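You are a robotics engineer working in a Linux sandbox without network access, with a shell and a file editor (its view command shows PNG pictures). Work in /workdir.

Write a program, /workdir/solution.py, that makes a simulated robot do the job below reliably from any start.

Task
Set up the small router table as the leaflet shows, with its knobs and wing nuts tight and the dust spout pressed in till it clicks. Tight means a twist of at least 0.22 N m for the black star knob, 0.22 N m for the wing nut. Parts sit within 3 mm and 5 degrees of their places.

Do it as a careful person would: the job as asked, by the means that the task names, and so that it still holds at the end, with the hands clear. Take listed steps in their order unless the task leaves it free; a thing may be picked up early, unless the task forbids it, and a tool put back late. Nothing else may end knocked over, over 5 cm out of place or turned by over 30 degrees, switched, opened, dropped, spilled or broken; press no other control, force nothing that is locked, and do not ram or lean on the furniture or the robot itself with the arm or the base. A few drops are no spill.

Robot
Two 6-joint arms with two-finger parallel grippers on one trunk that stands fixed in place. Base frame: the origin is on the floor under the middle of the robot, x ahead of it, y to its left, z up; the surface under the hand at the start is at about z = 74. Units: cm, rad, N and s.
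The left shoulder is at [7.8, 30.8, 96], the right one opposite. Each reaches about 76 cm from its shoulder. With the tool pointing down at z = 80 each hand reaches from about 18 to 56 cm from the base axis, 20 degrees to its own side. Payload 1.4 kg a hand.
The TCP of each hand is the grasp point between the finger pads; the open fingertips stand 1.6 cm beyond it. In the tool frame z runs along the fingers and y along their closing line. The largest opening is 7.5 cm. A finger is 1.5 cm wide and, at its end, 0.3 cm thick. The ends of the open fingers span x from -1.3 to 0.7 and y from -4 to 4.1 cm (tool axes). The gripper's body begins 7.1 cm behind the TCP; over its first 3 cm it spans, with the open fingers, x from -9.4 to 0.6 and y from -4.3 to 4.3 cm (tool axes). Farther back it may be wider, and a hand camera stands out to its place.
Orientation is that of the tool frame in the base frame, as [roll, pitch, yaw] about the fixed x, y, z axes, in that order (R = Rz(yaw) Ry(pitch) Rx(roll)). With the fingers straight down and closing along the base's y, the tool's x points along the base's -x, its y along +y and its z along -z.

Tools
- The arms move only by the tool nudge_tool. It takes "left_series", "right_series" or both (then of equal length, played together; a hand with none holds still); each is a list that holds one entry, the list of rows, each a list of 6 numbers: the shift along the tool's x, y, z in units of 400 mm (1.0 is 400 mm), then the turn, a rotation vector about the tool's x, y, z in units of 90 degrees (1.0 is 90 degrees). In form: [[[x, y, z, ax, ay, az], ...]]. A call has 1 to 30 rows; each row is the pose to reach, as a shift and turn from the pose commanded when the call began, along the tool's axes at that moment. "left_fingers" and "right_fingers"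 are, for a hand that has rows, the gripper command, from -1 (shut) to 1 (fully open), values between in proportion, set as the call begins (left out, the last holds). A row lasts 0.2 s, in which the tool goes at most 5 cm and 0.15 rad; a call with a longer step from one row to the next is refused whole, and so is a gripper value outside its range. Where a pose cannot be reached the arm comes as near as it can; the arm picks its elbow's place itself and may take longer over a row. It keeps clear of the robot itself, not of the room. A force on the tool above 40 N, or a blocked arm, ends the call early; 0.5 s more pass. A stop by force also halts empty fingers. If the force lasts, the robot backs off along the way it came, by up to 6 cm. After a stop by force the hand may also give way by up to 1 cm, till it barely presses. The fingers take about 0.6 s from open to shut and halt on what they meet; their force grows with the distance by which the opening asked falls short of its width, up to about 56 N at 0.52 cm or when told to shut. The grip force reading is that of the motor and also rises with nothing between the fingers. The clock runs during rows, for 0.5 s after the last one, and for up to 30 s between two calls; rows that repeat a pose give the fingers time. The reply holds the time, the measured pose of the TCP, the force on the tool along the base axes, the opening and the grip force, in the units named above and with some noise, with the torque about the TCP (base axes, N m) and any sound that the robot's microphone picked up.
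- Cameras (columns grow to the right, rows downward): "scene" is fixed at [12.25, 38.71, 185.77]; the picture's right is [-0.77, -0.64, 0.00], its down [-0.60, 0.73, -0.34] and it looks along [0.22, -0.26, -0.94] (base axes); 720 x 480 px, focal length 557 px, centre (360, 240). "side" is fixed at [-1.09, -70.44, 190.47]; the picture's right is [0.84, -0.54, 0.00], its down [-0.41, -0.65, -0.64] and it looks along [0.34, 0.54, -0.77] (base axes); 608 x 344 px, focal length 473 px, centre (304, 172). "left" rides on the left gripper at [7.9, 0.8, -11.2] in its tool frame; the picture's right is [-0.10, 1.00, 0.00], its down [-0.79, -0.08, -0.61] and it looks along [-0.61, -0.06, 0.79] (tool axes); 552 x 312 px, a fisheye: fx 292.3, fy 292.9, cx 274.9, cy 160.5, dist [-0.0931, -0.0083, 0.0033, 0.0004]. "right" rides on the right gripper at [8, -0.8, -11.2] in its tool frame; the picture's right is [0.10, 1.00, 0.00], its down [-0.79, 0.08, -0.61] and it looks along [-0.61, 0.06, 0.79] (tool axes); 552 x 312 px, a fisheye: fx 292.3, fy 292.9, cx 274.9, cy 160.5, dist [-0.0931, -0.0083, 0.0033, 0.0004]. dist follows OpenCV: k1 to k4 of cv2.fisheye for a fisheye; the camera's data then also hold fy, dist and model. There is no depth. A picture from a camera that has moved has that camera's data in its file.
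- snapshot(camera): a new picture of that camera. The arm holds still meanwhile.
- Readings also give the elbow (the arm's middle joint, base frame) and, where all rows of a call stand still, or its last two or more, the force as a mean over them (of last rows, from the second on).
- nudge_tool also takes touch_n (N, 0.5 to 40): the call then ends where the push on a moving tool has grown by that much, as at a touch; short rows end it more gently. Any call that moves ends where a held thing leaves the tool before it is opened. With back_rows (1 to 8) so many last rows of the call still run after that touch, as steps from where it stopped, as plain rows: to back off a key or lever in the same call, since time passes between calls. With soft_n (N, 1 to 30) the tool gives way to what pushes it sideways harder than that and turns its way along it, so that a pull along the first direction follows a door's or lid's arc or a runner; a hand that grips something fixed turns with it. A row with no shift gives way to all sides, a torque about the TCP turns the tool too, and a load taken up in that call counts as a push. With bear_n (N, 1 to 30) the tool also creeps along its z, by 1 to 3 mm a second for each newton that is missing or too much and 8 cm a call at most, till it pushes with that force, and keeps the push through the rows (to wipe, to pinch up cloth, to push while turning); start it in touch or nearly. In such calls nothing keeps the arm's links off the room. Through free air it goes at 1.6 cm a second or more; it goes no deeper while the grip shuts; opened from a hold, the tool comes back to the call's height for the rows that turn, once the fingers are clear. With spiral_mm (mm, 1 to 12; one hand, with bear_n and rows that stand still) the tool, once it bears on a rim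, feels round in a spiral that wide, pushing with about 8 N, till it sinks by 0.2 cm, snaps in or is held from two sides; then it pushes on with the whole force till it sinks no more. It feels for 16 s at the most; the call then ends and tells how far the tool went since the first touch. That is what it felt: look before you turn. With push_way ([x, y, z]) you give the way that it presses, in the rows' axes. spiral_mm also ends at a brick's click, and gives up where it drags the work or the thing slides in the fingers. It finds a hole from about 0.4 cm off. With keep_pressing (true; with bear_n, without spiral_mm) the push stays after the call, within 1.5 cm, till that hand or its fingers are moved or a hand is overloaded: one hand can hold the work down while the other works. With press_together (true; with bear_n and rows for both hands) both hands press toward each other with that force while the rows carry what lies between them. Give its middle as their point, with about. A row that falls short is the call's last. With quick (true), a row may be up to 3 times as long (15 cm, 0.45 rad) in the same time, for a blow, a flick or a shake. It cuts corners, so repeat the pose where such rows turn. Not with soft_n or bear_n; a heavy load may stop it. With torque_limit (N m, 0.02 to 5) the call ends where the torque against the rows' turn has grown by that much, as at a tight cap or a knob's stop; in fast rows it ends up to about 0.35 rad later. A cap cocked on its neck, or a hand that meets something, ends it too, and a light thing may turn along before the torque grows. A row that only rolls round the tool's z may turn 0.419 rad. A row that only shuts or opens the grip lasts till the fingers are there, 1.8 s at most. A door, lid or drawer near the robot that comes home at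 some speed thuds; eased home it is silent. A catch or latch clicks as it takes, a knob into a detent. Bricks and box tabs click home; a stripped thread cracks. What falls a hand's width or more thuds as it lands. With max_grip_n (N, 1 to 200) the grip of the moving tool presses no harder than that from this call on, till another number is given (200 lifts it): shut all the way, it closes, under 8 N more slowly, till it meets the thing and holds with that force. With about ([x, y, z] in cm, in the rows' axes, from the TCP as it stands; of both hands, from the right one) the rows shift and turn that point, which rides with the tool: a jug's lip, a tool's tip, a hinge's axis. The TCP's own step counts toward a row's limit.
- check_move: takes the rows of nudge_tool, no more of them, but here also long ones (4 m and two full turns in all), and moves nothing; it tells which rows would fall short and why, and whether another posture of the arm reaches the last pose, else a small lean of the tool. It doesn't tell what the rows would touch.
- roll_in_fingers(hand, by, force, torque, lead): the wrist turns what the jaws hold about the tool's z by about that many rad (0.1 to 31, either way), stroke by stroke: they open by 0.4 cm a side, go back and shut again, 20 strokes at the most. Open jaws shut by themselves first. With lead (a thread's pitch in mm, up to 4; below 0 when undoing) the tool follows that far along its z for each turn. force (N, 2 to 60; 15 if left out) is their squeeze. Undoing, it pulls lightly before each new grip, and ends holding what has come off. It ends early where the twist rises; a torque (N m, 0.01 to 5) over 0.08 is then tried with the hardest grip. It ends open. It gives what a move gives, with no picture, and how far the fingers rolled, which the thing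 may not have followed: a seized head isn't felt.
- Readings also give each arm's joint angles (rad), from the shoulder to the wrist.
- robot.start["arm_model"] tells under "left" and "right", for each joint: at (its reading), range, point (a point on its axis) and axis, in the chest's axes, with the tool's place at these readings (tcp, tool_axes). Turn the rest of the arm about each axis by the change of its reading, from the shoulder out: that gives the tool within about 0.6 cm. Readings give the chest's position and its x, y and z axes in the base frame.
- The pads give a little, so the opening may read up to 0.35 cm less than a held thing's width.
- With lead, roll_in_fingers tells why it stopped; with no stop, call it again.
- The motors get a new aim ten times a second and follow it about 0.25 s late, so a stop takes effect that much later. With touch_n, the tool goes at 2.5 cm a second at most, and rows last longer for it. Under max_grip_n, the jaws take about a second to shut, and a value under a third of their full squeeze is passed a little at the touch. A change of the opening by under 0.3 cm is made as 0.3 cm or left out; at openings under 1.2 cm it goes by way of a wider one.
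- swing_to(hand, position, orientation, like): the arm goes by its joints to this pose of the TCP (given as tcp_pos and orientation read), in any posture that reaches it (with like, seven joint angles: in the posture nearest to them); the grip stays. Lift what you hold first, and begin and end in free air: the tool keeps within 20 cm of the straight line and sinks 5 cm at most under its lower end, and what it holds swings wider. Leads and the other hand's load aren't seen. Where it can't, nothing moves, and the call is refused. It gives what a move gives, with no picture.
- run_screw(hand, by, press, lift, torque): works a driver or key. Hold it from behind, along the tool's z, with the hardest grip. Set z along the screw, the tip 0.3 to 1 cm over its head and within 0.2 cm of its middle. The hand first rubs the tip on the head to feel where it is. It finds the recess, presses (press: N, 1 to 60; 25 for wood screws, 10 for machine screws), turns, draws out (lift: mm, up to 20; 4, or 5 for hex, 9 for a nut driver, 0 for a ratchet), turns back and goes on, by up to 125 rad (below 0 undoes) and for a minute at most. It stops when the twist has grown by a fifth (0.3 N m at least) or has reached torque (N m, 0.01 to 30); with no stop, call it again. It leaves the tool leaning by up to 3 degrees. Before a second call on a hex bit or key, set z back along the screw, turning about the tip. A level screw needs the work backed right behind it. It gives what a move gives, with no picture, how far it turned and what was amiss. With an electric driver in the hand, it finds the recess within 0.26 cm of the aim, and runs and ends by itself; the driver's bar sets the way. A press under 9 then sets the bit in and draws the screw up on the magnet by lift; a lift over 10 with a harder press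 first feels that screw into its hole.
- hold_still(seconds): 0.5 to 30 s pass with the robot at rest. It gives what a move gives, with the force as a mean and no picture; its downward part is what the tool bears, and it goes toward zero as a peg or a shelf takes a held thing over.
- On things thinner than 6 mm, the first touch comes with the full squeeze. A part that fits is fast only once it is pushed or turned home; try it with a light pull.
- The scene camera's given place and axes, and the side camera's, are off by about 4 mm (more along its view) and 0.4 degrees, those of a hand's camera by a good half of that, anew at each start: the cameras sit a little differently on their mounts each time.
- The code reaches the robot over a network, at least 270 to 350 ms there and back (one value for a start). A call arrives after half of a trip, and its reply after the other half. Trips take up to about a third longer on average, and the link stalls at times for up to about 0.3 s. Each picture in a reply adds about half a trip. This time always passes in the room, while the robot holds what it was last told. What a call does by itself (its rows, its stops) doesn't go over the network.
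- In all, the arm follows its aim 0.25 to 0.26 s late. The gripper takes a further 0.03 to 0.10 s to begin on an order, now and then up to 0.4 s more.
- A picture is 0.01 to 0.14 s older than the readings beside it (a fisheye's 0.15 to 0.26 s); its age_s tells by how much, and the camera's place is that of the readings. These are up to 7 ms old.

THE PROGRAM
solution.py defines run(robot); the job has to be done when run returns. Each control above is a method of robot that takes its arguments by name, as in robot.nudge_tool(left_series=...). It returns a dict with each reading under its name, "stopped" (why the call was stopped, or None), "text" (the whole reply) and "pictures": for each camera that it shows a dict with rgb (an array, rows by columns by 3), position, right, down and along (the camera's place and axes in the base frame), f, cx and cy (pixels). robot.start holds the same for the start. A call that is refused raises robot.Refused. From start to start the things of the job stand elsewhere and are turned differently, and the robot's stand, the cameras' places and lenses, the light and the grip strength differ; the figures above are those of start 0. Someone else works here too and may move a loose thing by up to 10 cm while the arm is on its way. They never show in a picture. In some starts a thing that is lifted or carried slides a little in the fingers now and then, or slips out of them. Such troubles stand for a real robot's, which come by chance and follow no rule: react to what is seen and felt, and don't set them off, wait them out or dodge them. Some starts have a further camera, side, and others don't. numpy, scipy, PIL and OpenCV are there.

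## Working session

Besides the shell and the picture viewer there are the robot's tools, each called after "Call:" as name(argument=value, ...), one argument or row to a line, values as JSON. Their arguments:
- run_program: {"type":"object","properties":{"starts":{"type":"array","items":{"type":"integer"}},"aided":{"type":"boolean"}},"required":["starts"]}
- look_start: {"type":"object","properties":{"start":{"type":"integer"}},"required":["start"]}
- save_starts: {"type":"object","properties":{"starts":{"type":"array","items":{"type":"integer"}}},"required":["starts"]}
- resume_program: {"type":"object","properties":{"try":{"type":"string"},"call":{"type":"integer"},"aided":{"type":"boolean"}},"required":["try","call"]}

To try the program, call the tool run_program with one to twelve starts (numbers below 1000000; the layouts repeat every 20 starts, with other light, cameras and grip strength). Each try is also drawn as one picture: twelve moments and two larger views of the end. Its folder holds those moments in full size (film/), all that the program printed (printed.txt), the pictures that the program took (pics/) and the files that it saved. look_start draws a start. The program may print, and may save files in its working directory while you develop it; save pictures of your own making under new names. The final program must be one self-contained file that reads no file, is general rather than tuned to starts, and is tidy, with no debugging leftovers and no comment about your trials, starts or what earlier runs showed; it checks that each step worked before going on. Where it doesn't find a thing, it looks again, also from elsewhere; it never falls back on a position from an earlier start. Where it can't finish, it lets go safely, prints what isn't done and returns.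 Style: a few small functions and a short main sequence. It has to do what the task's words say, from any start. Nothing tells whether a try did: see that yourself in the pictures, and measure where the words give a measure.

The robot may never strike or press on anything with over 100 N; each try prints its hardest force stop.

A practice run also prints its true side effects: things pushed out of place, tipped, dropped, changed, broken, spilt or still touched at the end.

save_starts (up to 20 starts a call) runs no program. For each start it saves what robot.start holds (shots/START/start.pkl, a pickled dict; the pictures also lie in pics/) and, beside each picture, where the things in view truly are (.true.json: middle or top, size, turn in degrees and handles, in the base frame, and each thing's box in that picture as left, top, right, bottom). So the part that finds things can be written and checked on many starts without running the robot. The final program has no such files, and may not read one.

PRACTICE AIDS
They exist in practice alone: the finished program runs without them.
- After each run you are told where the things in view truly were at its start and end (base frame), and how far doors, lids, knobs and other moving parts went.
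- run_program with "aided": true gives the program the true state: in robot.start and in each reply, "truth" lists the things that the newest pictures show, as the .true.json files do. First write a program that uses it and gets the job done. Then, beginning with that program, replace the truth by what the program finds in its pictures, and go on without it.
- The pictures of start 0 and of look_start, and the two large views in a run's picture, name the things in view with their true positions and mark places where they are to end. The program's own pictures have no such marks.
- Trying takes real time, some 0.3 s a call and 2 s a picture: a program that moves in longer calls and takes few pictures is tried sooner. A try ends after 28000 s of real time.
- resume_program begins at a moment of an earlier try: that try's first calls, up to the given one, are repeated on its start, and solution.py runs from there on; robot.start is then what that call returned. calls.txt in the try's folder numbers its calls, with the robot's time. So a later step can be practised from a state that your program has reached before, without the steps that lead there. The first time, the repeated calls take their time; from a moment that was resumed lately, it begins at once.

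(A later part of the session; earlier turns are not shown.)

```bash
cd /workdir; cat src/e_arm.py src/f_kinds.py src/g_find.py
```

```text
class Trouble(Exception):
    """Something that keeps a step from being done as planned."""


class Arm:
    """An arm and what is known of its errors: six joint offsets, the foot's shift and tilt, the camera's mount."""
    STIFFNESS = np.array([80, 80, 80, 10, 10, 10]) * 100  # N cm per rad

    def __init__(self, robot, name):
        self.robot, self.name, start = robot, name, robot.start
        self.foot = shift(*np.add(start['chest position'], [*start['arm_model'][name]['point'][0][:2], 0]))
        self.error = np.r_[.005, .01, .005, np.zeros(7), -.012, np.zeros(7)]
        self.known = within(.012, .01, .015, .05, .035, .04, 1.5, .8, .35, .004, .007, .001, *[.25] * 3, *[.004] * 3)
        self.friction, self.held, self.spurned = FRICTION.copy(), None, []
        self.read(start)
        self.mount = inv(self.foot @ links(self.q)[3]) @ View(start['pictures'][name]).T
        self.aim, self.field = self.q, self.view(start, np.eye(4), 7.5)

    def read(self, reply):
        T = pose(reply[self.name + '_tcp_pos'], Rotation.from_euler('xyz', reply[self.name + '_orientation']))
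        self.q, self.width, self.reply = joints(inv(self.foot) @ T), reply[self.name + '_width'], reply
        if self.held and 'snap' in str(reply.get('heard')):
            self.held.clicked = True

    def angles(self):
        return self.q - PLAY * np.tanh((self.aim - self.q) / .004)

    def base(self):
        return moved(self.foot, self.error[6:12])

    def hand(self):
        """Where the hand truly is."""
        return self.base() @ links(self.angles() + self.error[:6])[3]

    def camera(self, error=None):
        error = self.error if error is None else error
        return moved(self.foot, error[6:12]) @ links(self.angles() + error[:6])[3] @ moved(self.mount, error[12:])

    def doubt(self, T):
        """How far off, as a covariance, the camera may see a thing at T."""
        steps = [between(T, self.camera() @ inv(self.camera(self.error + change)) @ T) for change in np.linalg.cholesky(inv(self.known)).T]
        return np.transpose(steps) @ steps

    def solve(self, T):
        return joints(inv(self.base()) @ T) - self.error[:6]

    def distance(self, points):
        return norm(points[..., :2] - self.base()[:2, 3], axis=-1)

    def bearing(self, point):
        return np.arctan2(*(point - self.foot[:3, 3])[1::-1])

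    def dislike(self, q):
        """A cost for postures like those in which something went wrong."""
        return sum(2 * np.exp(-3 * ((q - other) ** 2).sum(-1)) for other in self.spurned)

    def view(self, reply, hand, width):
        """The picture from the hand's camera, with its true pose and with the gripper masked out."""
        view = View(reply['pictures'][self.name])
        view.T, view.free[-70:, 150:-130] = hand @ moved(self.mount, self.error[12:]), False
        view.blank(gripper(width), hand, 3)
        return view

    def look(self):
        return self.view(self.robot.snapshot(camera=self.name), self.hand(), self.width)

    def learn(self, view, seen, trust, T, doubt):
        """Updates the errors from a thing that the view puts at seen, and that is at T within doubt."""
        weight = np.linalg.cholesky(inv(inv(trust) + inv(within(*np.hypot(doubt, [.08] * 3 + [.003] * 3))))).T
        prior, sight = np.linalg.cholesky(self.known).T, inv(view.T) @ seen
        fit = least_squares(lambda error: np.r_[prior @ (error - self.error), weight @ between(T, self.camera(error) @ sight)],
                            self.error, x_scale=np.diag(self.known) ** -.5)
        log('learn', self.name, round(fit.cost, 1), between(T, seen) * [10, 10, 10, 1e3, 1e3, 1e3])  #dev
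        if fit.cost < 12:
            self.error, self.known = fit.x, fit.jac.T @ fit.jac
        view.T = self.camera()
        return view.T @ sight

    def settle(self):
        """Makes the measured pose the commanded one."""
        T, self.aim = self.foot @ links(self.q)[3], self.q
        with suppress(self.robot.Refused):
            self.read(self.robot.swing_to(hand=self.name, position=T[:3, 3].tolist(),
                                          orientation=Rotation.from_matrix(T[:3, :3]).as_euler('xyz').tolist()))

    def send(self, aims, opening):
        """Commands these joint angles, a row each."""
        aims = np.vstack([self.aim, np.clip(aims, LOW, HIGH)])
        hands = links(aims)[3]
        counts = [int(max(norm(d[:3]) / 4.4, norm(d[3:]) / .13, abs(change).max() / .13)) + 1
                  for d, change in zip(map(between, hands, hands[1:]), np.diff(aims, axis=0))]
        aims = np.vstack([np.linspace(a, b, n + 1)[1:] for a, b, n in zip(aims, aims[1:], counts)])
        fingers = {} if opening is None else {self.name + '_fingers': min(opening / 3.75 - 1, 1)}
        for part in np.array_split(aims, (len(aims) + 29) // 30):
            rows = [(between(np.eye(4), T) / np.repeat([40, pi / 2], 3)).tolist() for T in inv(links(self.aim)[3]) @ links(part)[3]]
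            try:
                self.read(self.robot.nudge_tool(**{self.name + '_series': [rows]}, **fingers))
            except self.robot.Refused as refusal:
                raise Trouble(str(refusal))
            self.aim, reply = part[-1], self.reply
            record(self)  #dev
            if reply['stopped'] or any('out of reach' in key for key in reply):
                log('STOP', {k: v for k, v in reply.items() if k != 'text' and isinstance(v, str)}, rd(self))  #dev
                self.settle()
                raise Trouble(f'the {self.name} arm was stopped')

    def jacobian(self, q):
        hands = links(q + np.vstack([np.zeros(6), 1e-5 * np.eye(6)]))[3]
        return np.array([between(hands[0], T) for T in hands[1:]]).T / 1e-5

    def follow(self, path, push=0 * Z, opening=None):
        """Takes the joints along a path, leading them by their friction and by their give under a load.
        Gives the way that each joint went last."""
        last, way, aims = self.angles(), np.zeros(6), []
        force = push + Z * (self.held.kind.weight if self.held else 0)
        for q in path:
            moving = abs(q - last) > .001
            way, last = np.where(moving, np.sign(q - last), way), np.where(moving, q, last)
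            out = links(q)[2][:2, 3] @ [np.cos(q[0]), np.sin(q[0])] - 24
            up, down = self.friction + np.outer([.0005, .0008], np.eye(6)[1]) * out
            aims.append(q + (up - down) / 2 + way * (up + down) / 2 + force @ self.jacobian(q)[:3] / self.STIFFNESS)
        self.send(aims + aims[-1:], opening)
        log('   follow', self.name, len(path), 'miss', between(self.base() @ links(path[-1] + self.error[:6])[3], self.hand()) * [10, 10, 10, 1e3, 1e3, 1e3])  #dev
        return way

    def straight(self, T, speed):
        """The joints' path that takes the hand straight to T, at about so many cm a row."""
        start = self.hand()
        step = between(start, T)
        shares = eased(max(norm(step[:3]), 30 * norm(step[3:])) / speed)
        return self.solve(np.array([moved(start, step * share) for share in shares]))

    def line(self, T, speed=3):
        """Moves the hand through free air, and learns the joints' friction from how far they fall short."""
        path, start = self.straight(T, speed), self.angles()
        way = self.follow(path) * (abs(path[-1] - start) > .005)
        self.friction += .3 * ((path[-1] - self.angles()) * way).clip(-.01, .01) * [way > 0, way < 0]
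        self.friction = self.friction.clip(.5 * FRICTION, 1.5 * FRICTION)

    def press(self, T, push=0 * Z, speed=.5):
        """Moves the hand where it meets something, adding a push."""
        self.follow(self.straight(T, speed), push)

    def relax(self):
        self.follow([self.angles()])

    def holds(self):
        """Tells whether what the fingers grip stands a light pull."""
        start = self.hand()
        self.press(shift(z=.8) @ start)
        log('pull', self.hand()[2, 3] - start[2, 3], rd(self))  #dev
        if self.hand()[2, 3] - start[2, 3] > .4:
            return False
        self.press(start)
        return True

    def grip(self, opening):
        try:
            self.send([self.aim] * 2, opening)
        except Trouble:  # the arm sprang back as the fingers let go
            self.send([self.aim] * 2, opening)


def eased(rows):
    t = np.linspace(0, 1, int(1.5 * rows) + 3)[1:]
    return t * t * (3 - 2 * t)


# ---------------------------------------------------------------- the things of the job

class Kind:
    """A kind of thing: its colour, its turns that change nothing, the ways it can lie (the usual ones first),
    where to grip it, how far it slides home, and how far the tool may lean for that."""

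    def __init__(self, colour, symmetry, rests=((X, 0),), usual=1, grips=(), travel=0, lean=.8, weight=0):
        self.colour, self.spins = np.array(colour), turn(Z, np.arange(symmetry) * 2 * pi / symmetry)
        self.rests, self.usual = [turn(*rest) for rest in rests], usual
        self.grips, self.travel, self.lean, self.weight = grips, travel, lean, weight

    def lying(self, rest, step):
        """The poses in which it lies in this way, turned in steps of this angle."""
        return turn(Z, np.arange(0, 6.28 / (len(self.spins) if abs(rest[2, 2]) > .999 else 1), step)) @ rest


# A colour is log(red / green), log(blue / green) and log(green), less the bench's, then how far each may stray.
# A grip is its middle (x, y, z), the direction in which the fingers close, its width and how poor it is.
WHITE, BLACK = (.23, .16, .8, .13, .15, .5), (.22, .18, -.6, .12, .15, .65)
KINDS = dict(
    table=Kind(WHITE, 1), leaflet=Kind((.25, .05, .7, .16, .25, .55), 1), rack=Kind((.45, -.1, .05, .18, .22, .4), 2),
    stud=Kind(WHITE, 24, grips=[(0, 0, .6, X, .6, 0)]),
    fence=Kind((.29, -.1, .55, .13, .2, .65), 1, travel=2.7, weight=2.5,
               grips=[(0, -.8, 2.5, X, 6, 0), (0, -4, 4.45, Y, 1.4, .6), *((x, -4, 3.3, Y, 1.4, 1.5) for x in (-5, 5))]),
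    washer=Kind(WHITE, 24, grips=[(0, 0, .4, X, 2.4, 0)], travel=1.5),
    knob=Kind(BLACK, 6, [(X, 0), (X, pi), (X, 1)], grips=[(0, 0, 1.8, X, 3.6, 0)], travel=.7, lean=.3),
    spout=Kind(BLACK, 24, [(Y, 0), (Y, 1.65), (Y, pi)], 2, [(0, 0, 3.2, Y, 3.4, 0)], travel=1.2, lean=.2),
    riser=Kind((.46, -.15, .45, .16, .22, .45), 2, grips=[(0, 0, .6, Y, 3.6, 0)], travel=3),
    featherboard=Kind((.42, -.9, .5, .25, .6, .6), 1, grips=[(0, 0, .6, Y, 5.6, 0)], travel=1.8),
    nut=Kind((.23, .13, .1, .13, .2, 1.4), 2, [(X, 0), (X, pi / 2), (X, 1.99)], 3, travel=.5, lean=.3,
             grips=[(0, 0, 1.6, X, 3.6, 0), (0, 0, .85, Z, 1.7, 1.5)]),
    guard=Kind((.72, -.55, .05, .3, .75, .7), 1, [(X, .37), (X, 0), (X, -pi / 2), (X, 2.46)], travel=1.2,
               grips=[(x, 1.3, 2.7, Y, 1.4, abs(x) / 9) for x in (-2.2, 0, 2.2)]),
    block=Kind((1, .08, -.3, .45, .22, .7), 2, [(Y, 0), (Y, pi / 2), (Y, .8), (Y, pi), (X, pi / 2)], 3, travel=1.2,
               grips=[(0, 0, 2.5, X, 2.8, 0), (0, 0, 2.5, Y, 4.8, .1)]))

FENCE = shift(0, 5.25, 0)
STEPS = [('fence', FENCE), ('washer', shift(11, 7.15, 1.2)), ('washer', shift(-11, 7.15, 1.2)),
         ('knob', shift(11, 7.15, 2)), ('knob', shift(-11, 7.15, 2)), ('spout', FENCE @ shift(0, -.1, 2.4)),
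         ('riser', shift(0, -7.68, 0)), ('featherboard', shift(0, -6.48, 1.2)),
         ('nut', shift(3.5, -7.68, 2.4)), ('nut', shift(-3.5, -7.68, 2.4)),
         ('guard', FENCE @ shift(0, -5.3, 3.6)), ('block', shift(-12.5, -3.2, -1.2))]
THREADS = dict(knob=.125, nut=.09)  # their pitches
STUDS = np.array([(3.5, -7.68, 1.4), (-3.5, -7.68, 1.4), (11, 7.15, 1.3), (-11, 7.15, 1.3)])


class Thing:
    """Something on the bench or, with T in the hand's frame, in a hand. The score tells how clearly it was seen."""
    fast = clicked = False  # on its way home, it no longer comes off; it has clicked home
    turned = 0  # how far it has been screwed on

    def __init__(self, name, T, score=1):
        self.name, self.T, self.score, self.body, self.kind = name, T, score, SHAPES[name], KINDS.get(name)

    def middle(self):
        return self.body.middle(self.T)

    def ground(self):
        return TOP if self.body.floor(self.T) > TOP - 1 else BENCH

    def gaps(self, points, radii=0):
        flat = at(inv(self.T), points.reshape(-1, 3))
        return self.body.gaps(flat, np.broadcast_to(radii, points.shape[:-1]).ravel()).reshape(points.shape[:-1])


class Shop:
    """The arms, the steps still to do and all that is known to be about."""

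    def __init__(self, robot):
        self.robot, self.arms, self.steps = robot, [Arm(robot, 'left'), Arm(robot, 'right')], list(STEPS)
        self.things, self.table, self.bench, self.cameras = [Thing('trunk', np.eye(4))], None, None, {}

    def others(self, *these):
        return [thing for thing in self.things if thing not in these]

    def named(self, *names):
        return [thing for thing in self.things if thing.name in names]

    def loose(self):
        return self.named(*dict(STEPS))

    def lacking(self):
        wanted = Counter(['rack'] + [name for name, _ in self.steps])
        return list((wanted - Counter(thing.name for thing in self.things)).elements())

    def nearest(self, point):
        return min(self.arms, key=lambda arm: arm.distance(point))

    def cover(self, thing):
        """What may hide the thing in a picture."""
        held = [(arm.held.body, arm.hand() @ arm.held.T) for arm in self.arms if arm.held and arm.held is not thing]
        return held + [(other.body, other.T) for other in self.others(thing) if other.kind]


# ---------------------------------------------------------------- finding things

LYING, ASTRAY = within(.5, .5, .15, .02, .02, .07), within(.6, .6, .4, .1, .1, .12)  # how well a part's pose is known


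def tints(view):
    """Each pixel's colour against the bench's, and where the bench shows."""
    logs = np.log(view.rgb + 8) @ np.array([[1, 0, 0], [-1, -1, 1], [0, 1, 0]], 'f4')
    green = view.free & (logs[..., 0] < -.08) & (logs[..., 1] < -.05)
    logs -= np.median(logs[green], 0) if green.any() else 0
    logs[logs[..., 2] < -1.35] = BLACK[:3]
    return logs, green


def plane(low, high, z, cell):
    return np.dstack(np.meshgrid(*(np.arange(a, b, cell) for a, b in zip(low, high)), z))


def bench_outline(view):
    points = plane((10, -70), (90, 110), BENCH, .5)
    green = sample(tints(view)[1].astype('u1'), view.pixel(points), cv2.INTER_NEAREST)
    return cv2.convexHull(points[cv2.morphologyEx(green, cv2.MORPH_OPEN, np.ones((9, 9))) > 0][:, :2].astype('f4'))[:, 0]


def outline_match(window, eye, body, T, cell):
    """How well the body's outline, as seen from eye, fits a window on the plane through its middle. Gives score and pose."""
    middle, mask = body.middle(T), np.zeros((52, 52), 'u1')
    for patch in body.patches:
        rays = at(T, patch) - eye
        points = eye + rays * (middle[2] - eye[2]) / rays[:, 2:] - middle
        cv2.fillConvexPoly(mask, cv2.convexHull(((points[:, :2] / cell + 26) * 8).clip(-9e3, 9e3).astype('i4')), 1, cv2.LINE_8, 3)
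    rim = cv2.dilate(mask, np.ones((7, 7))) - mask
    (fill, seen), (spill, around) = ([cv2.matchTemplate(layer, m.astype('f4'), cv2.TM_CCORR) / (m.sum() + 1) for layer in window]
                                     for m in (mask, rim))
    scores = fill / np.maximum(seen, .75) * (1 - spill / np.maximum(around, .75) - .5 * (.75 - around).clip(0))
    _, score, _, corner = cv2.minMaxLoc(scores)
    return score, shift(*(np.array(corner) - len(scores) // 2) * cell) @ T


def rough_fits(view, body, window, ray, poses, cell):
    """The best of these poses for the blot at the end of a ray, and the best the other way round: scores, shares and poses."""
    eye, middles = view.T[:3, 3], body.middle(poses)
    poses = shift(*(eye + ray * (middles[:, 2:] - eye[2]) / ray[2] - middles).T) @ poses
    matches = [outline_match(window, eye, body, T, cell) for T in poses]
    best, reaches = np.argsort([-score for score, _ in matches])[:4], np.geomspace(max(3, 1.3 * cell * view.f[0] / norm(ray)), 1, 5)
    for half in {0, len(poses) // 2}:
        fits = [(score, *refine(view, body, T, LYING, reaches=reaches)[1::-1])
                for score, T in (matches[k] for k in (best + half) % len(poses)) if score > .25]
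        yield from sorted(fits, key=merit)[-1:]


def merit(fit):
    return fit[0] * (.3 + .7 * fit[1])


def candidates(view, name, area):
    """Things of this kind that the view may show in an area of the bench: found by colour and outline, fitted by their edges."""
    body, kind, found = SHAPES[name], KINDS[name], []
    like = view.free / (1 + (((tints(view)[0] - kind.colour[:3]) / kind.colour[3:]) ** 2).sum(-1) ** 3)
    rests, cell = [body.resting(kind.lying(rest, pi / 18)) for rest in kind.rests], body.size() / 36
    points = plane(area.min(0) - 39 * cell - 2, area.max(0) + 39 * cell + 2, body.middle(rests[0][0])[2], cell)
    layers = [sample(layer.astype('f4'), pixels) for pixels in [view.pixel(points)] for layer in (like, view.free)]
    soft = cv2.GaussianBlur(layers[0] * (inside(area, points) > -1.5), (0, 0), 7)
    for row, column in np.argwhere((soft == cv2.dilate(soft, np.ones((15, 15)))) & (soft > .1)):
        window = [layer[row - 38:row + 38, column - 38:column + 38] for layer in layers]
        window[0] = np.maximum(window[0], binary_fill_holes(window[0] > .5) * window[1])
        fits = [(score * (1 if rest < kind.usual else .8), share, T) for rest, poses in enumerate(rests)
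                for score, share, T in rough_fits(view, body, window, points[row, column] - view.T[:3, 3], poses, cell)]
        for n, (score, _, T) in enumerate(sorted(fits, key=merit)[:-5:-1] if view.k else ()):  # it may lean on something
            if not n or score > .45 and max(fits, key=merit)[1] < .55:
                fits.append((score, *locate(view, body, T, LYING, ASTRAY)[1::-1]))
        found += [Thing(name, fit[2], merit(fit)) for fit in sorted(fits, key=merit)[-1:]]
        if fits: found[-1].dev = max(fits, key=merit)[:2]  #dev
    return found


def covers(view, thing, other):
    eye = view.T[:3, 3]
    return thing.body.hides(at(inv(thing.T), eye), at(inv(thing.T), [eye + 2 * (other.middle() - eye)]), 0)[0]


def find(view, names, area):
    """The things of these names (one name for each) that the view shows."""
    found, names = [], list(names)
    for thing in sorted((c for name in set(names) for c in candidates(view, name, area)), key=lambda c: -c.score):
        rivals = [other for other in found if other.name != 'rack' or thing.score < .4]
        if thing.score > .25 and thing.name in names and not any(covers(view, thing, o) or covers(view, o, thing) for o in rivals):
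            names.remove(thing.name)
            found.append(thing)
    return found
```

```bash
cd /workdir; cat src/h_plan.py src/i_see.py
```

```text
# ---------------------------------------------------------------- planning

LEAD = 1.8  # how much wider than a grip the fingers open
PLUMB = unit(np.array([-4.4, 0, -24]))  # the way from the TCP to the wrist, in the hand's frame
SIGHT = np.geomspace([1, 1e-3, -1], [8, 1e-3, -14], 10)  # the camera's line of sight


def gaps_to(things, points, radii=0):
    return np.min([thing.gaps(points, radii) for thing in things], 0)


def clearances(arm, q, balls, things):
    """For each posture, the least gap from the arm and its balls to the things, and that to the bench."""
    _, elbow, wrist, hand = (arm.base() @ T for T in links(q + arm.error[:6]))
    points = np.concatenate([at(hand, balls[:, :3]), at(wrist, [[0, 0, 0]]), at(elbow, [[0, 0, 11], [0, 0, 18]])], -2)
    radii = np.r_[balls[:, 3], 4, 4, 4]
    return gaps_to(things, points, radii).min(-1), (points[..., 2] - radii).min(-1) - BENCH


def strain(q):
    """How awkward postures are: near the joints' ends or near full stretch."""
    room = np.minimum(q - LOW, HIGH - q)
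    return np.where(room.min(-1) < .025, np.inf, (60 * (.12 - room).clip(0) ** 2).sum(-1) + 4 * (.75 - q[..., 2]).clip(0) ** 2)


def grasps(part):
    """The hand's poses in the part's frame, with their widths and costs."""
    found = []
    for *middle, way, width, cost in part.kind.grips:
        for flip in (0, pi)[:1 + (len(part.kind.spins) == 1 or way is Z)]:
            G = shift(*middle) @ turn(np.cross(Y, way), pi / 2) @ turn(Z, flip) @ DOWN @ turn(Y, np.arange(-35, 35) * .09) @ shift(.25, 0, -.9)
            balls = gripper_balls(width + .6)
            gaps = Thing(part.name, np.eye(4)).gaps(at(G, balls[:, :3]), balls[:, 3])
            found += [(g, width, cost) for g in G[gaps.min(1) > 0]]
    return [np.array(column) for column in zip(*found)]


def hands_at(part, T, G):
    """The hand's poses for grasps G of the part at T, raised till the fingertips clear what it rests on."""
    hands = T @ G
    tips = at(hands, [[-1.2, 0, 1.6], [.7, 0, 1.6]])[..., 2].min(-1)
    return shift(z=(part.body.floor(T) + .12 - tips).clip(0)) @ hands


def grasp_costs(arm, part, poses, things, choice, rise=0):
    """The costs of taking the part and those of putting it down, each by pose, by spin of the part and by grasp.
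    With rise, the part must come down so far."""
    G, widths, poor = choice
    poses = poses[:, None] @ part.kind.spins
    up = np.einsum('psi,gij->psgj', poses[..., 2, :3], G[:, :3, :3])
    costs, lean = np.full(up.shape[:3], np.inf), np.arccos((up @ PLUMB).clip(-1, 1))
    p, s, g = np.nonzero((lean < (part.kind.lean if rise else 1.1)) & (abs(up[..., 1]) < .55))
    hands = hands_at(part, poses[p, s], G[g])
    q = arm.solve(hands)
    cost = strain(q) + poor[g] + lean[p, s, g] ** 2 * (12 if rise else 1) + 3 * up[p, s, g, 1] ** 2
    cost += strain(arm.solve(shift(z=rise) @ hands @ shift(z=-4))) + strain(arm.solve(shift(z=rise + 2) @ hands @ shift(z=-1)))
    cost += .3 * (q[:, 5] + .2).clip(0) * (rise and part.name in THREADS) + arm.dislike(q)
    cost += 3 * (gaps_to(things, at(hands, SIGHT)).min(1) < .3)
    for width in set(widths):
        chosen = np.isfinite(cost) & (widths[g] == width)
        if chosen.any():
            balls = gripper_balls(min(width + LEAD * .7, 7.5))
            gap, bench = clearances(arm, q[chosen], np.vstack([balls, balls[24:] - [0, 0, 4, 0]]), things)
            cost[chosen] += np.where((gap < 0) | (bench < -.3), np.inf, (1 - gap).clip(0) ** 2 + 5 * (-bench).clip(0))
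    costs[p, s, g] = cost
    return np.array([costs + 15 * (.55 - up @ unit(SIGHT[-1])).clip(0) ** 2, costs])  # a flat view tells little


def stages(shop, part, things):
    """Free poses where the part may be put down: in reach of the left arm, of both arms, and of the right one."""
    lying = np.vstack([part.kind.lying(rest, pi / 8) for rest in part.kind.rests[:min(part.kind.usual, 2)]])
    spots = plane(shop.bench.min(0), shop.bench.max(0), BENCH + 1, 2.5).reshape(-1, 3)
    spots = spots[(gaps_to(things, spots) > 2.5) & (inside(shop.bench, spots) > 3.5) & (spots[:, 0] < 62)]
    poses = part.body.resting(shift(*np.moveaxis(spots[:, None] - part.body.middle(lying), -1, 0)) @ lying)
    points = at(poses, part.body.edges[::len(part.body.edges) // 30, :3])
    room = np.minimum(gaps_to(things, points), inside(shop.bench, points) - 1).min(2)
    left, right = ((abs(arm.distance(spots) - 40) - 6).clip(0) for arm in shop.arms)
    chosen = [shop.table.T @ shift(x) @ turn(Z, [0, pi] * (part.name == 'fence')) for x in (-4, 4)]  # between the studs
    for far in (left, np.maximum(left, right)) * 6 + (right,) * 2:
        best = (room.max(1) - .04 * far ** 2 - 99 * (room.max(1) < 1.5)).argmax()
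        chosen.append(poses[best][room[best] > 1.5])
        room[norm(spots - spots[best], axis=1) < 4] = 0
    return np.vstack(chosen)


def first_leg(shop, part, goal, keep_off=(), ignored=()):
    """The cheapest way to the goal, by the bench if need be; without a goal, to any free spot. Gives the first arm,
    its grasp, the width, where the part goes and whether that is the goal; or None."""
    things, choice = shop.others(part, *ignored), grasps(part)
    poses = np.array([part.T, *stages(shop, part, things + list(keep_off))])
    costs = np.array([grasp_costs(arm, part, poses, things, choice) for arm in shop.arms])
    left = np.zeros(len(poses))
    if goal is not None:
        final = grasp_costs(shop.arms[0], part, goal[None], things, choice, part.kind.travel)
        costs, poses = np.concatenate([costs, [final, final + np.inf]], 2), np.vstack([poses, [goal]])
        left = np.r_[left + np.inf, 0]
    takes, puts = costs.min(3).swapaxes(0, 1)
    for _ in range(4):
        onward = puts + left[:, None] + 1.5
        left = np.minimum(left, (takes + onward[:, 1:].min(1, initial=np.inf, keepdims=True)).min((0, 2)))
    total = takes[:, :1] + onward[:, 1:]
    if np.isinf(total.min(initial=np.inf)):
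        log('plan', part.name, 'NONE', part.middle(), 'take', takes[:, 0].min(1), 'goal', puts[0, -1].min(), len(poses))  #dev
        return None
    a, stage, g = np.unravel_index(total.argmin(), total.shape)
    take, put = part.kind.spins[costs[a, [0, 1], [0, stage + 1], :, g].argmin(1)]
    log('plan', part.name, part.middle()[:2], len(poses), 'cost', total.min().round(1), shop.arms[a].name, 'first', takes[a, 0, g].round(1), 'to', 'goal' if goal is not None and stage == len(poses) - 2 else poses[stage + 1][:2, 3], puts[a, stage + 1, g].round(1), 'lean', *(np.degrees(np.arccos(-(T @ choice[0][g])[2, 2])).round() for T in (part.T @ take, poses[stage + 1] @ put)))  #dev
    return shop.arms[a], take @ choice[0][g], choice[1][g], poses[stage + 1] @ put @ inv(take), goal is not None and stage == len(poses) - 2


def curve(knots, t):
    return np.c_[(1 - t) ** 3, 3 * t * (1 - t) ** 2, 3 * t * t * (1 - t), t ** 3] @ knots


def route(shop, arm, end):
    """Joint angles along a short way to the end that keeps the hand, and what it holds, clear of the things."""
    start, rng, balls = arm.angles(), np.random.default_rng(0), gripper_balls(arm.width)
    if arm.held:
        outline = at(arm.held.T, arm.held.body.edges[::9, :3])
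        balls = np.vstack([balls, np.c_[outline, np.full(len(outline), .1)]])
    knots = np.tile([start, start, end, end], (70, 1, 1))
    knots[:, 1:3] += np.array([[1], [-1]]) * (end - start) * rng.uniform(0, .4, (70, 2, 1)) ** 1.5
    knots[1:, 1:3, 1:4] += rng.uniform(0, 1, (69, 2, 1)) * (rng.normal([.1, 1.2, 1.1], .25, (69, 2, 3)) - knots[1:, 1:3, 1:4])
    for spread in (.15, .1, .1, .05, .05):
        knots[:, 1:3] = knots[:, 1:3].clip(LOW + .05, HIGH - .05)
        paths = curve(knots, np.r_[0, eased(11)])
        gaps = np.minimum(*clearances(arm, paths, balls, shop.things))
        lengths = norm(np.diff(paths, axis=1) * [45, 45, 35, 25, 25, 25], axis=2).sum(1)
        costs = lengths + 10 * ((3.5 - gaps).clip(0) ** 2).sum(1) + 300 * (.8 - gaps).clip(0).sum(1)
        if arm.held:
            costs += 5 * (3 - inside(shop.bench, (arm.foot @ links(paths)[3])[..., :3, 3])).clip(0).sum(1)
        best = costs.argmin()
        chosen, gaps, length = knots[best].copy(), gaps[best], lengths[best]
        if gaps[3:-3].min() > 2.5 and not arm.held:
            break
        knots[:] = chosen
        knots[1:, 1:3] += rng.normal(0, spread, (69, 2, 6))
    log('route', arm.name, (arm.foot @ links(end)[3])[:3, 3], 'len', length.round(), 'gap', gaps[[0, -1]], gaps[1:-1].min().round(1))  #dev
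    if gaps.min() < min(0, gaps[0] - .2) or np.minimum(end - LOW, HIGH - end).min() < -.03:
        raise Trouble(f'there is no free way for the {arm.name} arm')
    return curve(chosen, eased(length / 4.5))


def park(shop, arm):
    q = np.array([np.sign(arm.foot[1, 3]) * 1.4, .1, 1.55, 1.4, 0, 0])
    if abs(arm.angles() - q).max() > .2:
        arm.follow(route(shop, arm, q))


def travel(shop, arm, T, opening=None):
    """Takes the hand to T, with the other arm out of the way."""
    park(shop, shop.arms[arm is shop.arms[0]])
    arm.width = min(opening or arm.width, 7.5)
    arm.follow(route(shop, arm, arm.solve(T)), opening=opening)


def viewpoint(shop, arm, points, distance, posture=None):
    """A pose of the hand from which its camera sees the points from about so far: steeply, or with this roll and lean."""
    rolls, leans, sides, far, down = combinations(np.arange(-4, 5) * .42, np.arange(-1, 6) * .19, (-.4, 0, .4), np.arange(7) * 3 + distance, (.33, .5))
    middle = points.mean(0)
    hands = shift(*middle) @ turn(Z, arm.bearing(middle) + sides) @ turn(Y, -leans) @ DOWN @ turn(Z, rolls)
    hands = hands @ shift(far * np.sin(down) - 8, 0, 11.2 - far * np.cos(down))
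    q, eyes = arm.solve(hands), (hands @ arm.mount)[:, :3, 3]
    cost = strain(q) + arm.dislike(q) + far / 12 + sides ** 2 + 4 * (1 - arm.field.shows(at(inv(hands), points)).mean(1))
    cost += (rolls - posture[0]) ** 2 + 3 * (leans - posture[1]) ** 2 if posture else .1 * rolls ** 2 - 5 * unit(eyes - middle)[:, 2]
    cost += (3 - np.minimum(*clearances(arm, q, gripper_balls(7.5), shop.things))).clip(0) ** 2 * 3
    for thing in shop.named('table', 'leaflet', 'fence'):
        if thing.gaps(middle) > .3:
            cost += 5 * thing.body.hides(at(inv(thing.T), middle), at(inv(thing.T), eyes), -.5)
    return hands[cost.argmin()]


# ---------------------------------------------------------------- keeping track of the things

SURE = .45  # the score of a thing that was seen clearly


def note(shop, view, area, below=2):
    """Replaces the parts in an area that the view should show, if their score is below this, by those it does show."""
    shot('note', view, shop.things[0], None)  #dev
    for thing in shop.named('table', 'leaflet'):
        view.blank(thing.body, thing.T)
    for part in shop.loose():
        shown = inside(area, part.middle()) > 0 and view.shows(at(part.T, part.body.edges[:, :3])).mean() > .8
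        if part.score < below * shown and part.ground() == BENCH:
            shop.things.remove(part)
    for part in shop.loose():
        view.blank(part.body, part.T)
    names = [name for name, _ in shop.steps] + ['rack']
    found = [thing for thing in find(view, names, area) if thing.score > SURE]
    for _ in range(2):
        for thing in found:
            if thing.name != 'rack' or not shop.named('rack'):
                shop.things.append(thing)
            view.blank(thing.body, thing.T)
            log('   noted', thing.name, thing.middle(), round(thing.score, 2), np.array(thing.dev), off(thing.name, thing.T))  #dev
        found = find(view, shop.lacking(), area)


def place_table(shop, view, camera):
    """Finds the table in a fixed camera's view; the first time, the view is set right by it."""
    poses = [level(seen.T, shift(z=TOP)) for seen in find(view, ['table'], shop.bench) if seen.score > SURE]
    if poses and not shop.table:
        shop.table = Thing('table', poses[0])
        shop.things.append(shop.table)
    if shop.table:
        table, trust = shop.table, within(2, 2, .6, .007, .007, .1)
        poses = [table.T] + [T @ turn(Z, pi * (T[:3, 0] @ table.T[:3, 0] < 0)) for T in poses]
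        seen, share, _ = max((locate(view, table.body, T, trust, trust) for T in poses), key=lambda fit: fit[1])
        log('table seen', camera, round(share, 2), between(table.T, seen))  #dev
        if share > .5 and camera not in shop.cameras:
            view.T = shop.cameras[camera] = table.T @ inv(seen) @ view.T
        elif share > .5 and camera == 'scene' and norm(between(seen, table.T) * [1, 1, 0, 0, 0, 15]) > .7:
            table.T = level(seen, table.T)


def survey(shop):
    """Looks over the bench with the fixed cameras."""
    for arm in shop.arms:
        park(shop, arm)
    for camera, below in (('scene', 2), ('side', SURE)):
        if camera in shop.robot.start['pictures']:
            view = View(shop.robot.snapshot(camera=camera)['pictures'][camera])
            view.T = shop.cameras.get(camera, view.T)
            shop.bench = bench_outline(view) if shop.bench is None else shop.bench
            place_table(shop, view, camera)
            if camera in shop.cameras:
                view.blank(shop.table.body, shop.table.T)
                for leaflet in find(view, ['leaflet'], shop.bench):
                    if leaflet.score > SURE and (camera == 'scene' or not shop.named('leaflet')):
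                        shop.things = shop.others(*shop.named('leaflet')) + [leaflet]
                note(shop, view, work_area(shop), below)
    if not shop.named('leaflet'):
        raise Trouble('the router table and its leaflet are not to be seen')


def work_area(shop):
    """The part of the bench that belongs to this job."""
    near = oblong(0, 100, *(shop.table.T[1, 3] + [-70, 58]))
    return cv2.intersectConvexConvex(shop.bench.astype('f4'), near.astype('f4'))[1][:, 0]


def sight_table(shop, arm, view, doubt=.1):
    """Places the table in the view, and learns from it; it may have moved by doubt. Gives its pose, or None."""
    table, spread = shop.table, np.array([doubt, doubt, .01, 0, 0, doubt / 12])
    loosely = inv(2 * arm.doubt(table.T) + inv(within(*np.hypot(1.5 * spread, [.3] * 3 + [.01] * 3))))
    seen, share, trust = locate(view, table.body, table.T, loosely, loosely, shop.cover(table))
    log('table', arm.name, 'share', round(share, 2), 'sd', np.diag(inv(trust)) ** .5 * [10, 10, 10, 1e3, 1e3, 1e3])  #dev
    shot('table', view, table, seen)  #dev
    if share > .6:
        seen = arm.learn(view, seen, trust, table.T, spread)
        table.T = level(seen, table.T) if doubt else table.T
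        return seen


def look_at_table(shop, arm, doubt, posture=(0, 0)):
    middle = shop.table.T[:3, 3]
    travel(shop, arm, viewpoint(shop, arm, middle + unit(arm.foot[:3, 3] - middle) * [[4, 4, 0]], 22, posture), 7.5)
    return sight_table(shop, arm, arm.look(), doubt) is not None


def calibrate(shop, arm):
    """Learns the arm's errors from looking at the table in several postures."""
    postures = (0, 0), (1.2, 0), (1.2, .5), (0, .55), (-1.2, .5), (-1.2, 0)
    if sum(look_at_table(shop, arm, 0, posture) for posture in postures) < 2:
        raise Trouble(f'the {arm.name} camera does not find the table')


def look_at(shop, points, radius, distance):
    point = points.mean(0)
    arm = shop.nearest(point)
    travel(shop, arm, viewpoint(shop, arm, points, distance), 7.5)
    note(shop, arm.look(), cv2.intersectConvexConvex(work_area(shop), ring(radius, *point[:2]).astype('f4'))[1][:, 0])
    return arm


def examine(shop, part):
    """Looks at a part from close by. Gives it as it is seen now, or None."""
    if part.ground() == TOP:
        return part if part.score > 0 else shop.things.remove(part)
    point, size = part.middle(), part.body.size()
    log('examine', part.name, point)  #dev
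    part.score = -1
    arm = look_at(shop, point + 1.2 * (at(part.T, part.body.edges[::7, :3]) - point), 8 + size / 4, 16 + size / 3)
    near = [thing for thing in shop.named(part.name) if norm(thing.middle() - point) < 11]
    if not near:
        arm.spurned.append(arm.q)
    return min(near, key=lambda thing: norm(thing.middle() - point), default=None)


def take_stock(shop, names):
    """Checks the doubtful parts, then goes over the bench with the hands' cameras while one of these is lacking."""
    for part in shop.loose():
        if part.score < SURE and part in shop.things:
            examine(shop, part)
    area = work_area(shop)
    points = plane(area.min(0) + 7, area.max(0), BENCH + 1, 13).reshape(-1, 3)
    for point in points[(gaps_to(shop.named('table', 'leaflet'), points) > -4) & (inside(area, points) > 0)]:
        if set(names) & set(shop.lacking()) and shop.nearest(point).distance(point) < 78:
            log('sweep', point, shop.lacking())  #dev
            with suppress(Trouble):
                look_at(shop, np.c_[ring(6, *point[:2]), np.full(20, point[2])], 15, 25)


def seek(shop, name):
    """A part of this kind, seen from close by; what lies on it or hides it is moved away first."""
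    for _ in range(4):
        if not shop.named(name):
            survey(shop)
            take_stock(shop, [name])
        for part in sorted(shop.named(name), key=lambda part: shop.arms[0].distance(part.middle()))[:1]:
            seen = examine(shop, part)
            over = [other for other in shop.loose() if other is not seen and other.gaps(part.middle()) < 2]
            if over and not (seen and seen.score > SURE):
                stow(shop, over[0], [Thing(name, shift(x, y) @ part.T) for x, y in ring(4, n=6)])
                seen = examine(shop, part)
            if seen:
                return seen
    raise Trouble(f'no {name} is to be found')


def sight_part(shop, arm, part):
    """Places a lying part more exactly, from where the hand is."""
    view = arm.look()
    seen, share, trust = locate(view, part.body, part.T, within(.35, .35, .15, .015, .015, .06), ASTRAY, shop.cover(part))
    log('part', part.name, 'share', round(share, 2), 'moved', between(part.T, seen) * [10, 10, 10, 57, 57, 57], 'truth', off(part.name, seen))  #dev
    shot('part', view, part, seen)  #dev
    if share < .3:
        part.score = -1
        raise Trouble(f'the {part.name} is not where it was')
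    rest = min((level(seen, rest) for rest in part.kind.rests), key=lambda T: norm(between(T, seen)[3:]))
    part.T = arm.learn(view, seen, trust, part.body.resting(rest, part.ground()), [9, 9, .15, .05, .05, 9])


def sight_held(arm, view):
    """Places the held part in the hand, where it may have slid."""
    part, hand = arm.held, arm.hand()
    axes = np.kron(np.eye(2), hand[:3, :3])
    firm, loose = (axes @ within(*spread) @ axes.T for spread in ((.15, .1, .12, .012, .03, .012), (.5, .1, .4, .015, .15, .015)))
    seen, share, _ = locate(view, part.body, hand @ part.T, firm, loose, prior=hand @ part.gripped)
    log('held', part.name, 'share', round(share, 2), 'moved', between(part.T, inv(hand) @ seen) * [10, 10, 10, 57, 57, 57], 'truth', off(part.name, seen), 'w', arm.width)  #dev
    shot('held', view, part, seen)  #dev
    if share < .25 or arm.width < .6:
        raise Trouble(f'the {part.name} is not in the hand as it should be')
    part.T = inv(hand) @ seen
    if norm(between(part.T, part.gripped) * [1, 1, 1, 3, 3, 3]) > .35:
        part.gripped = part.T
```

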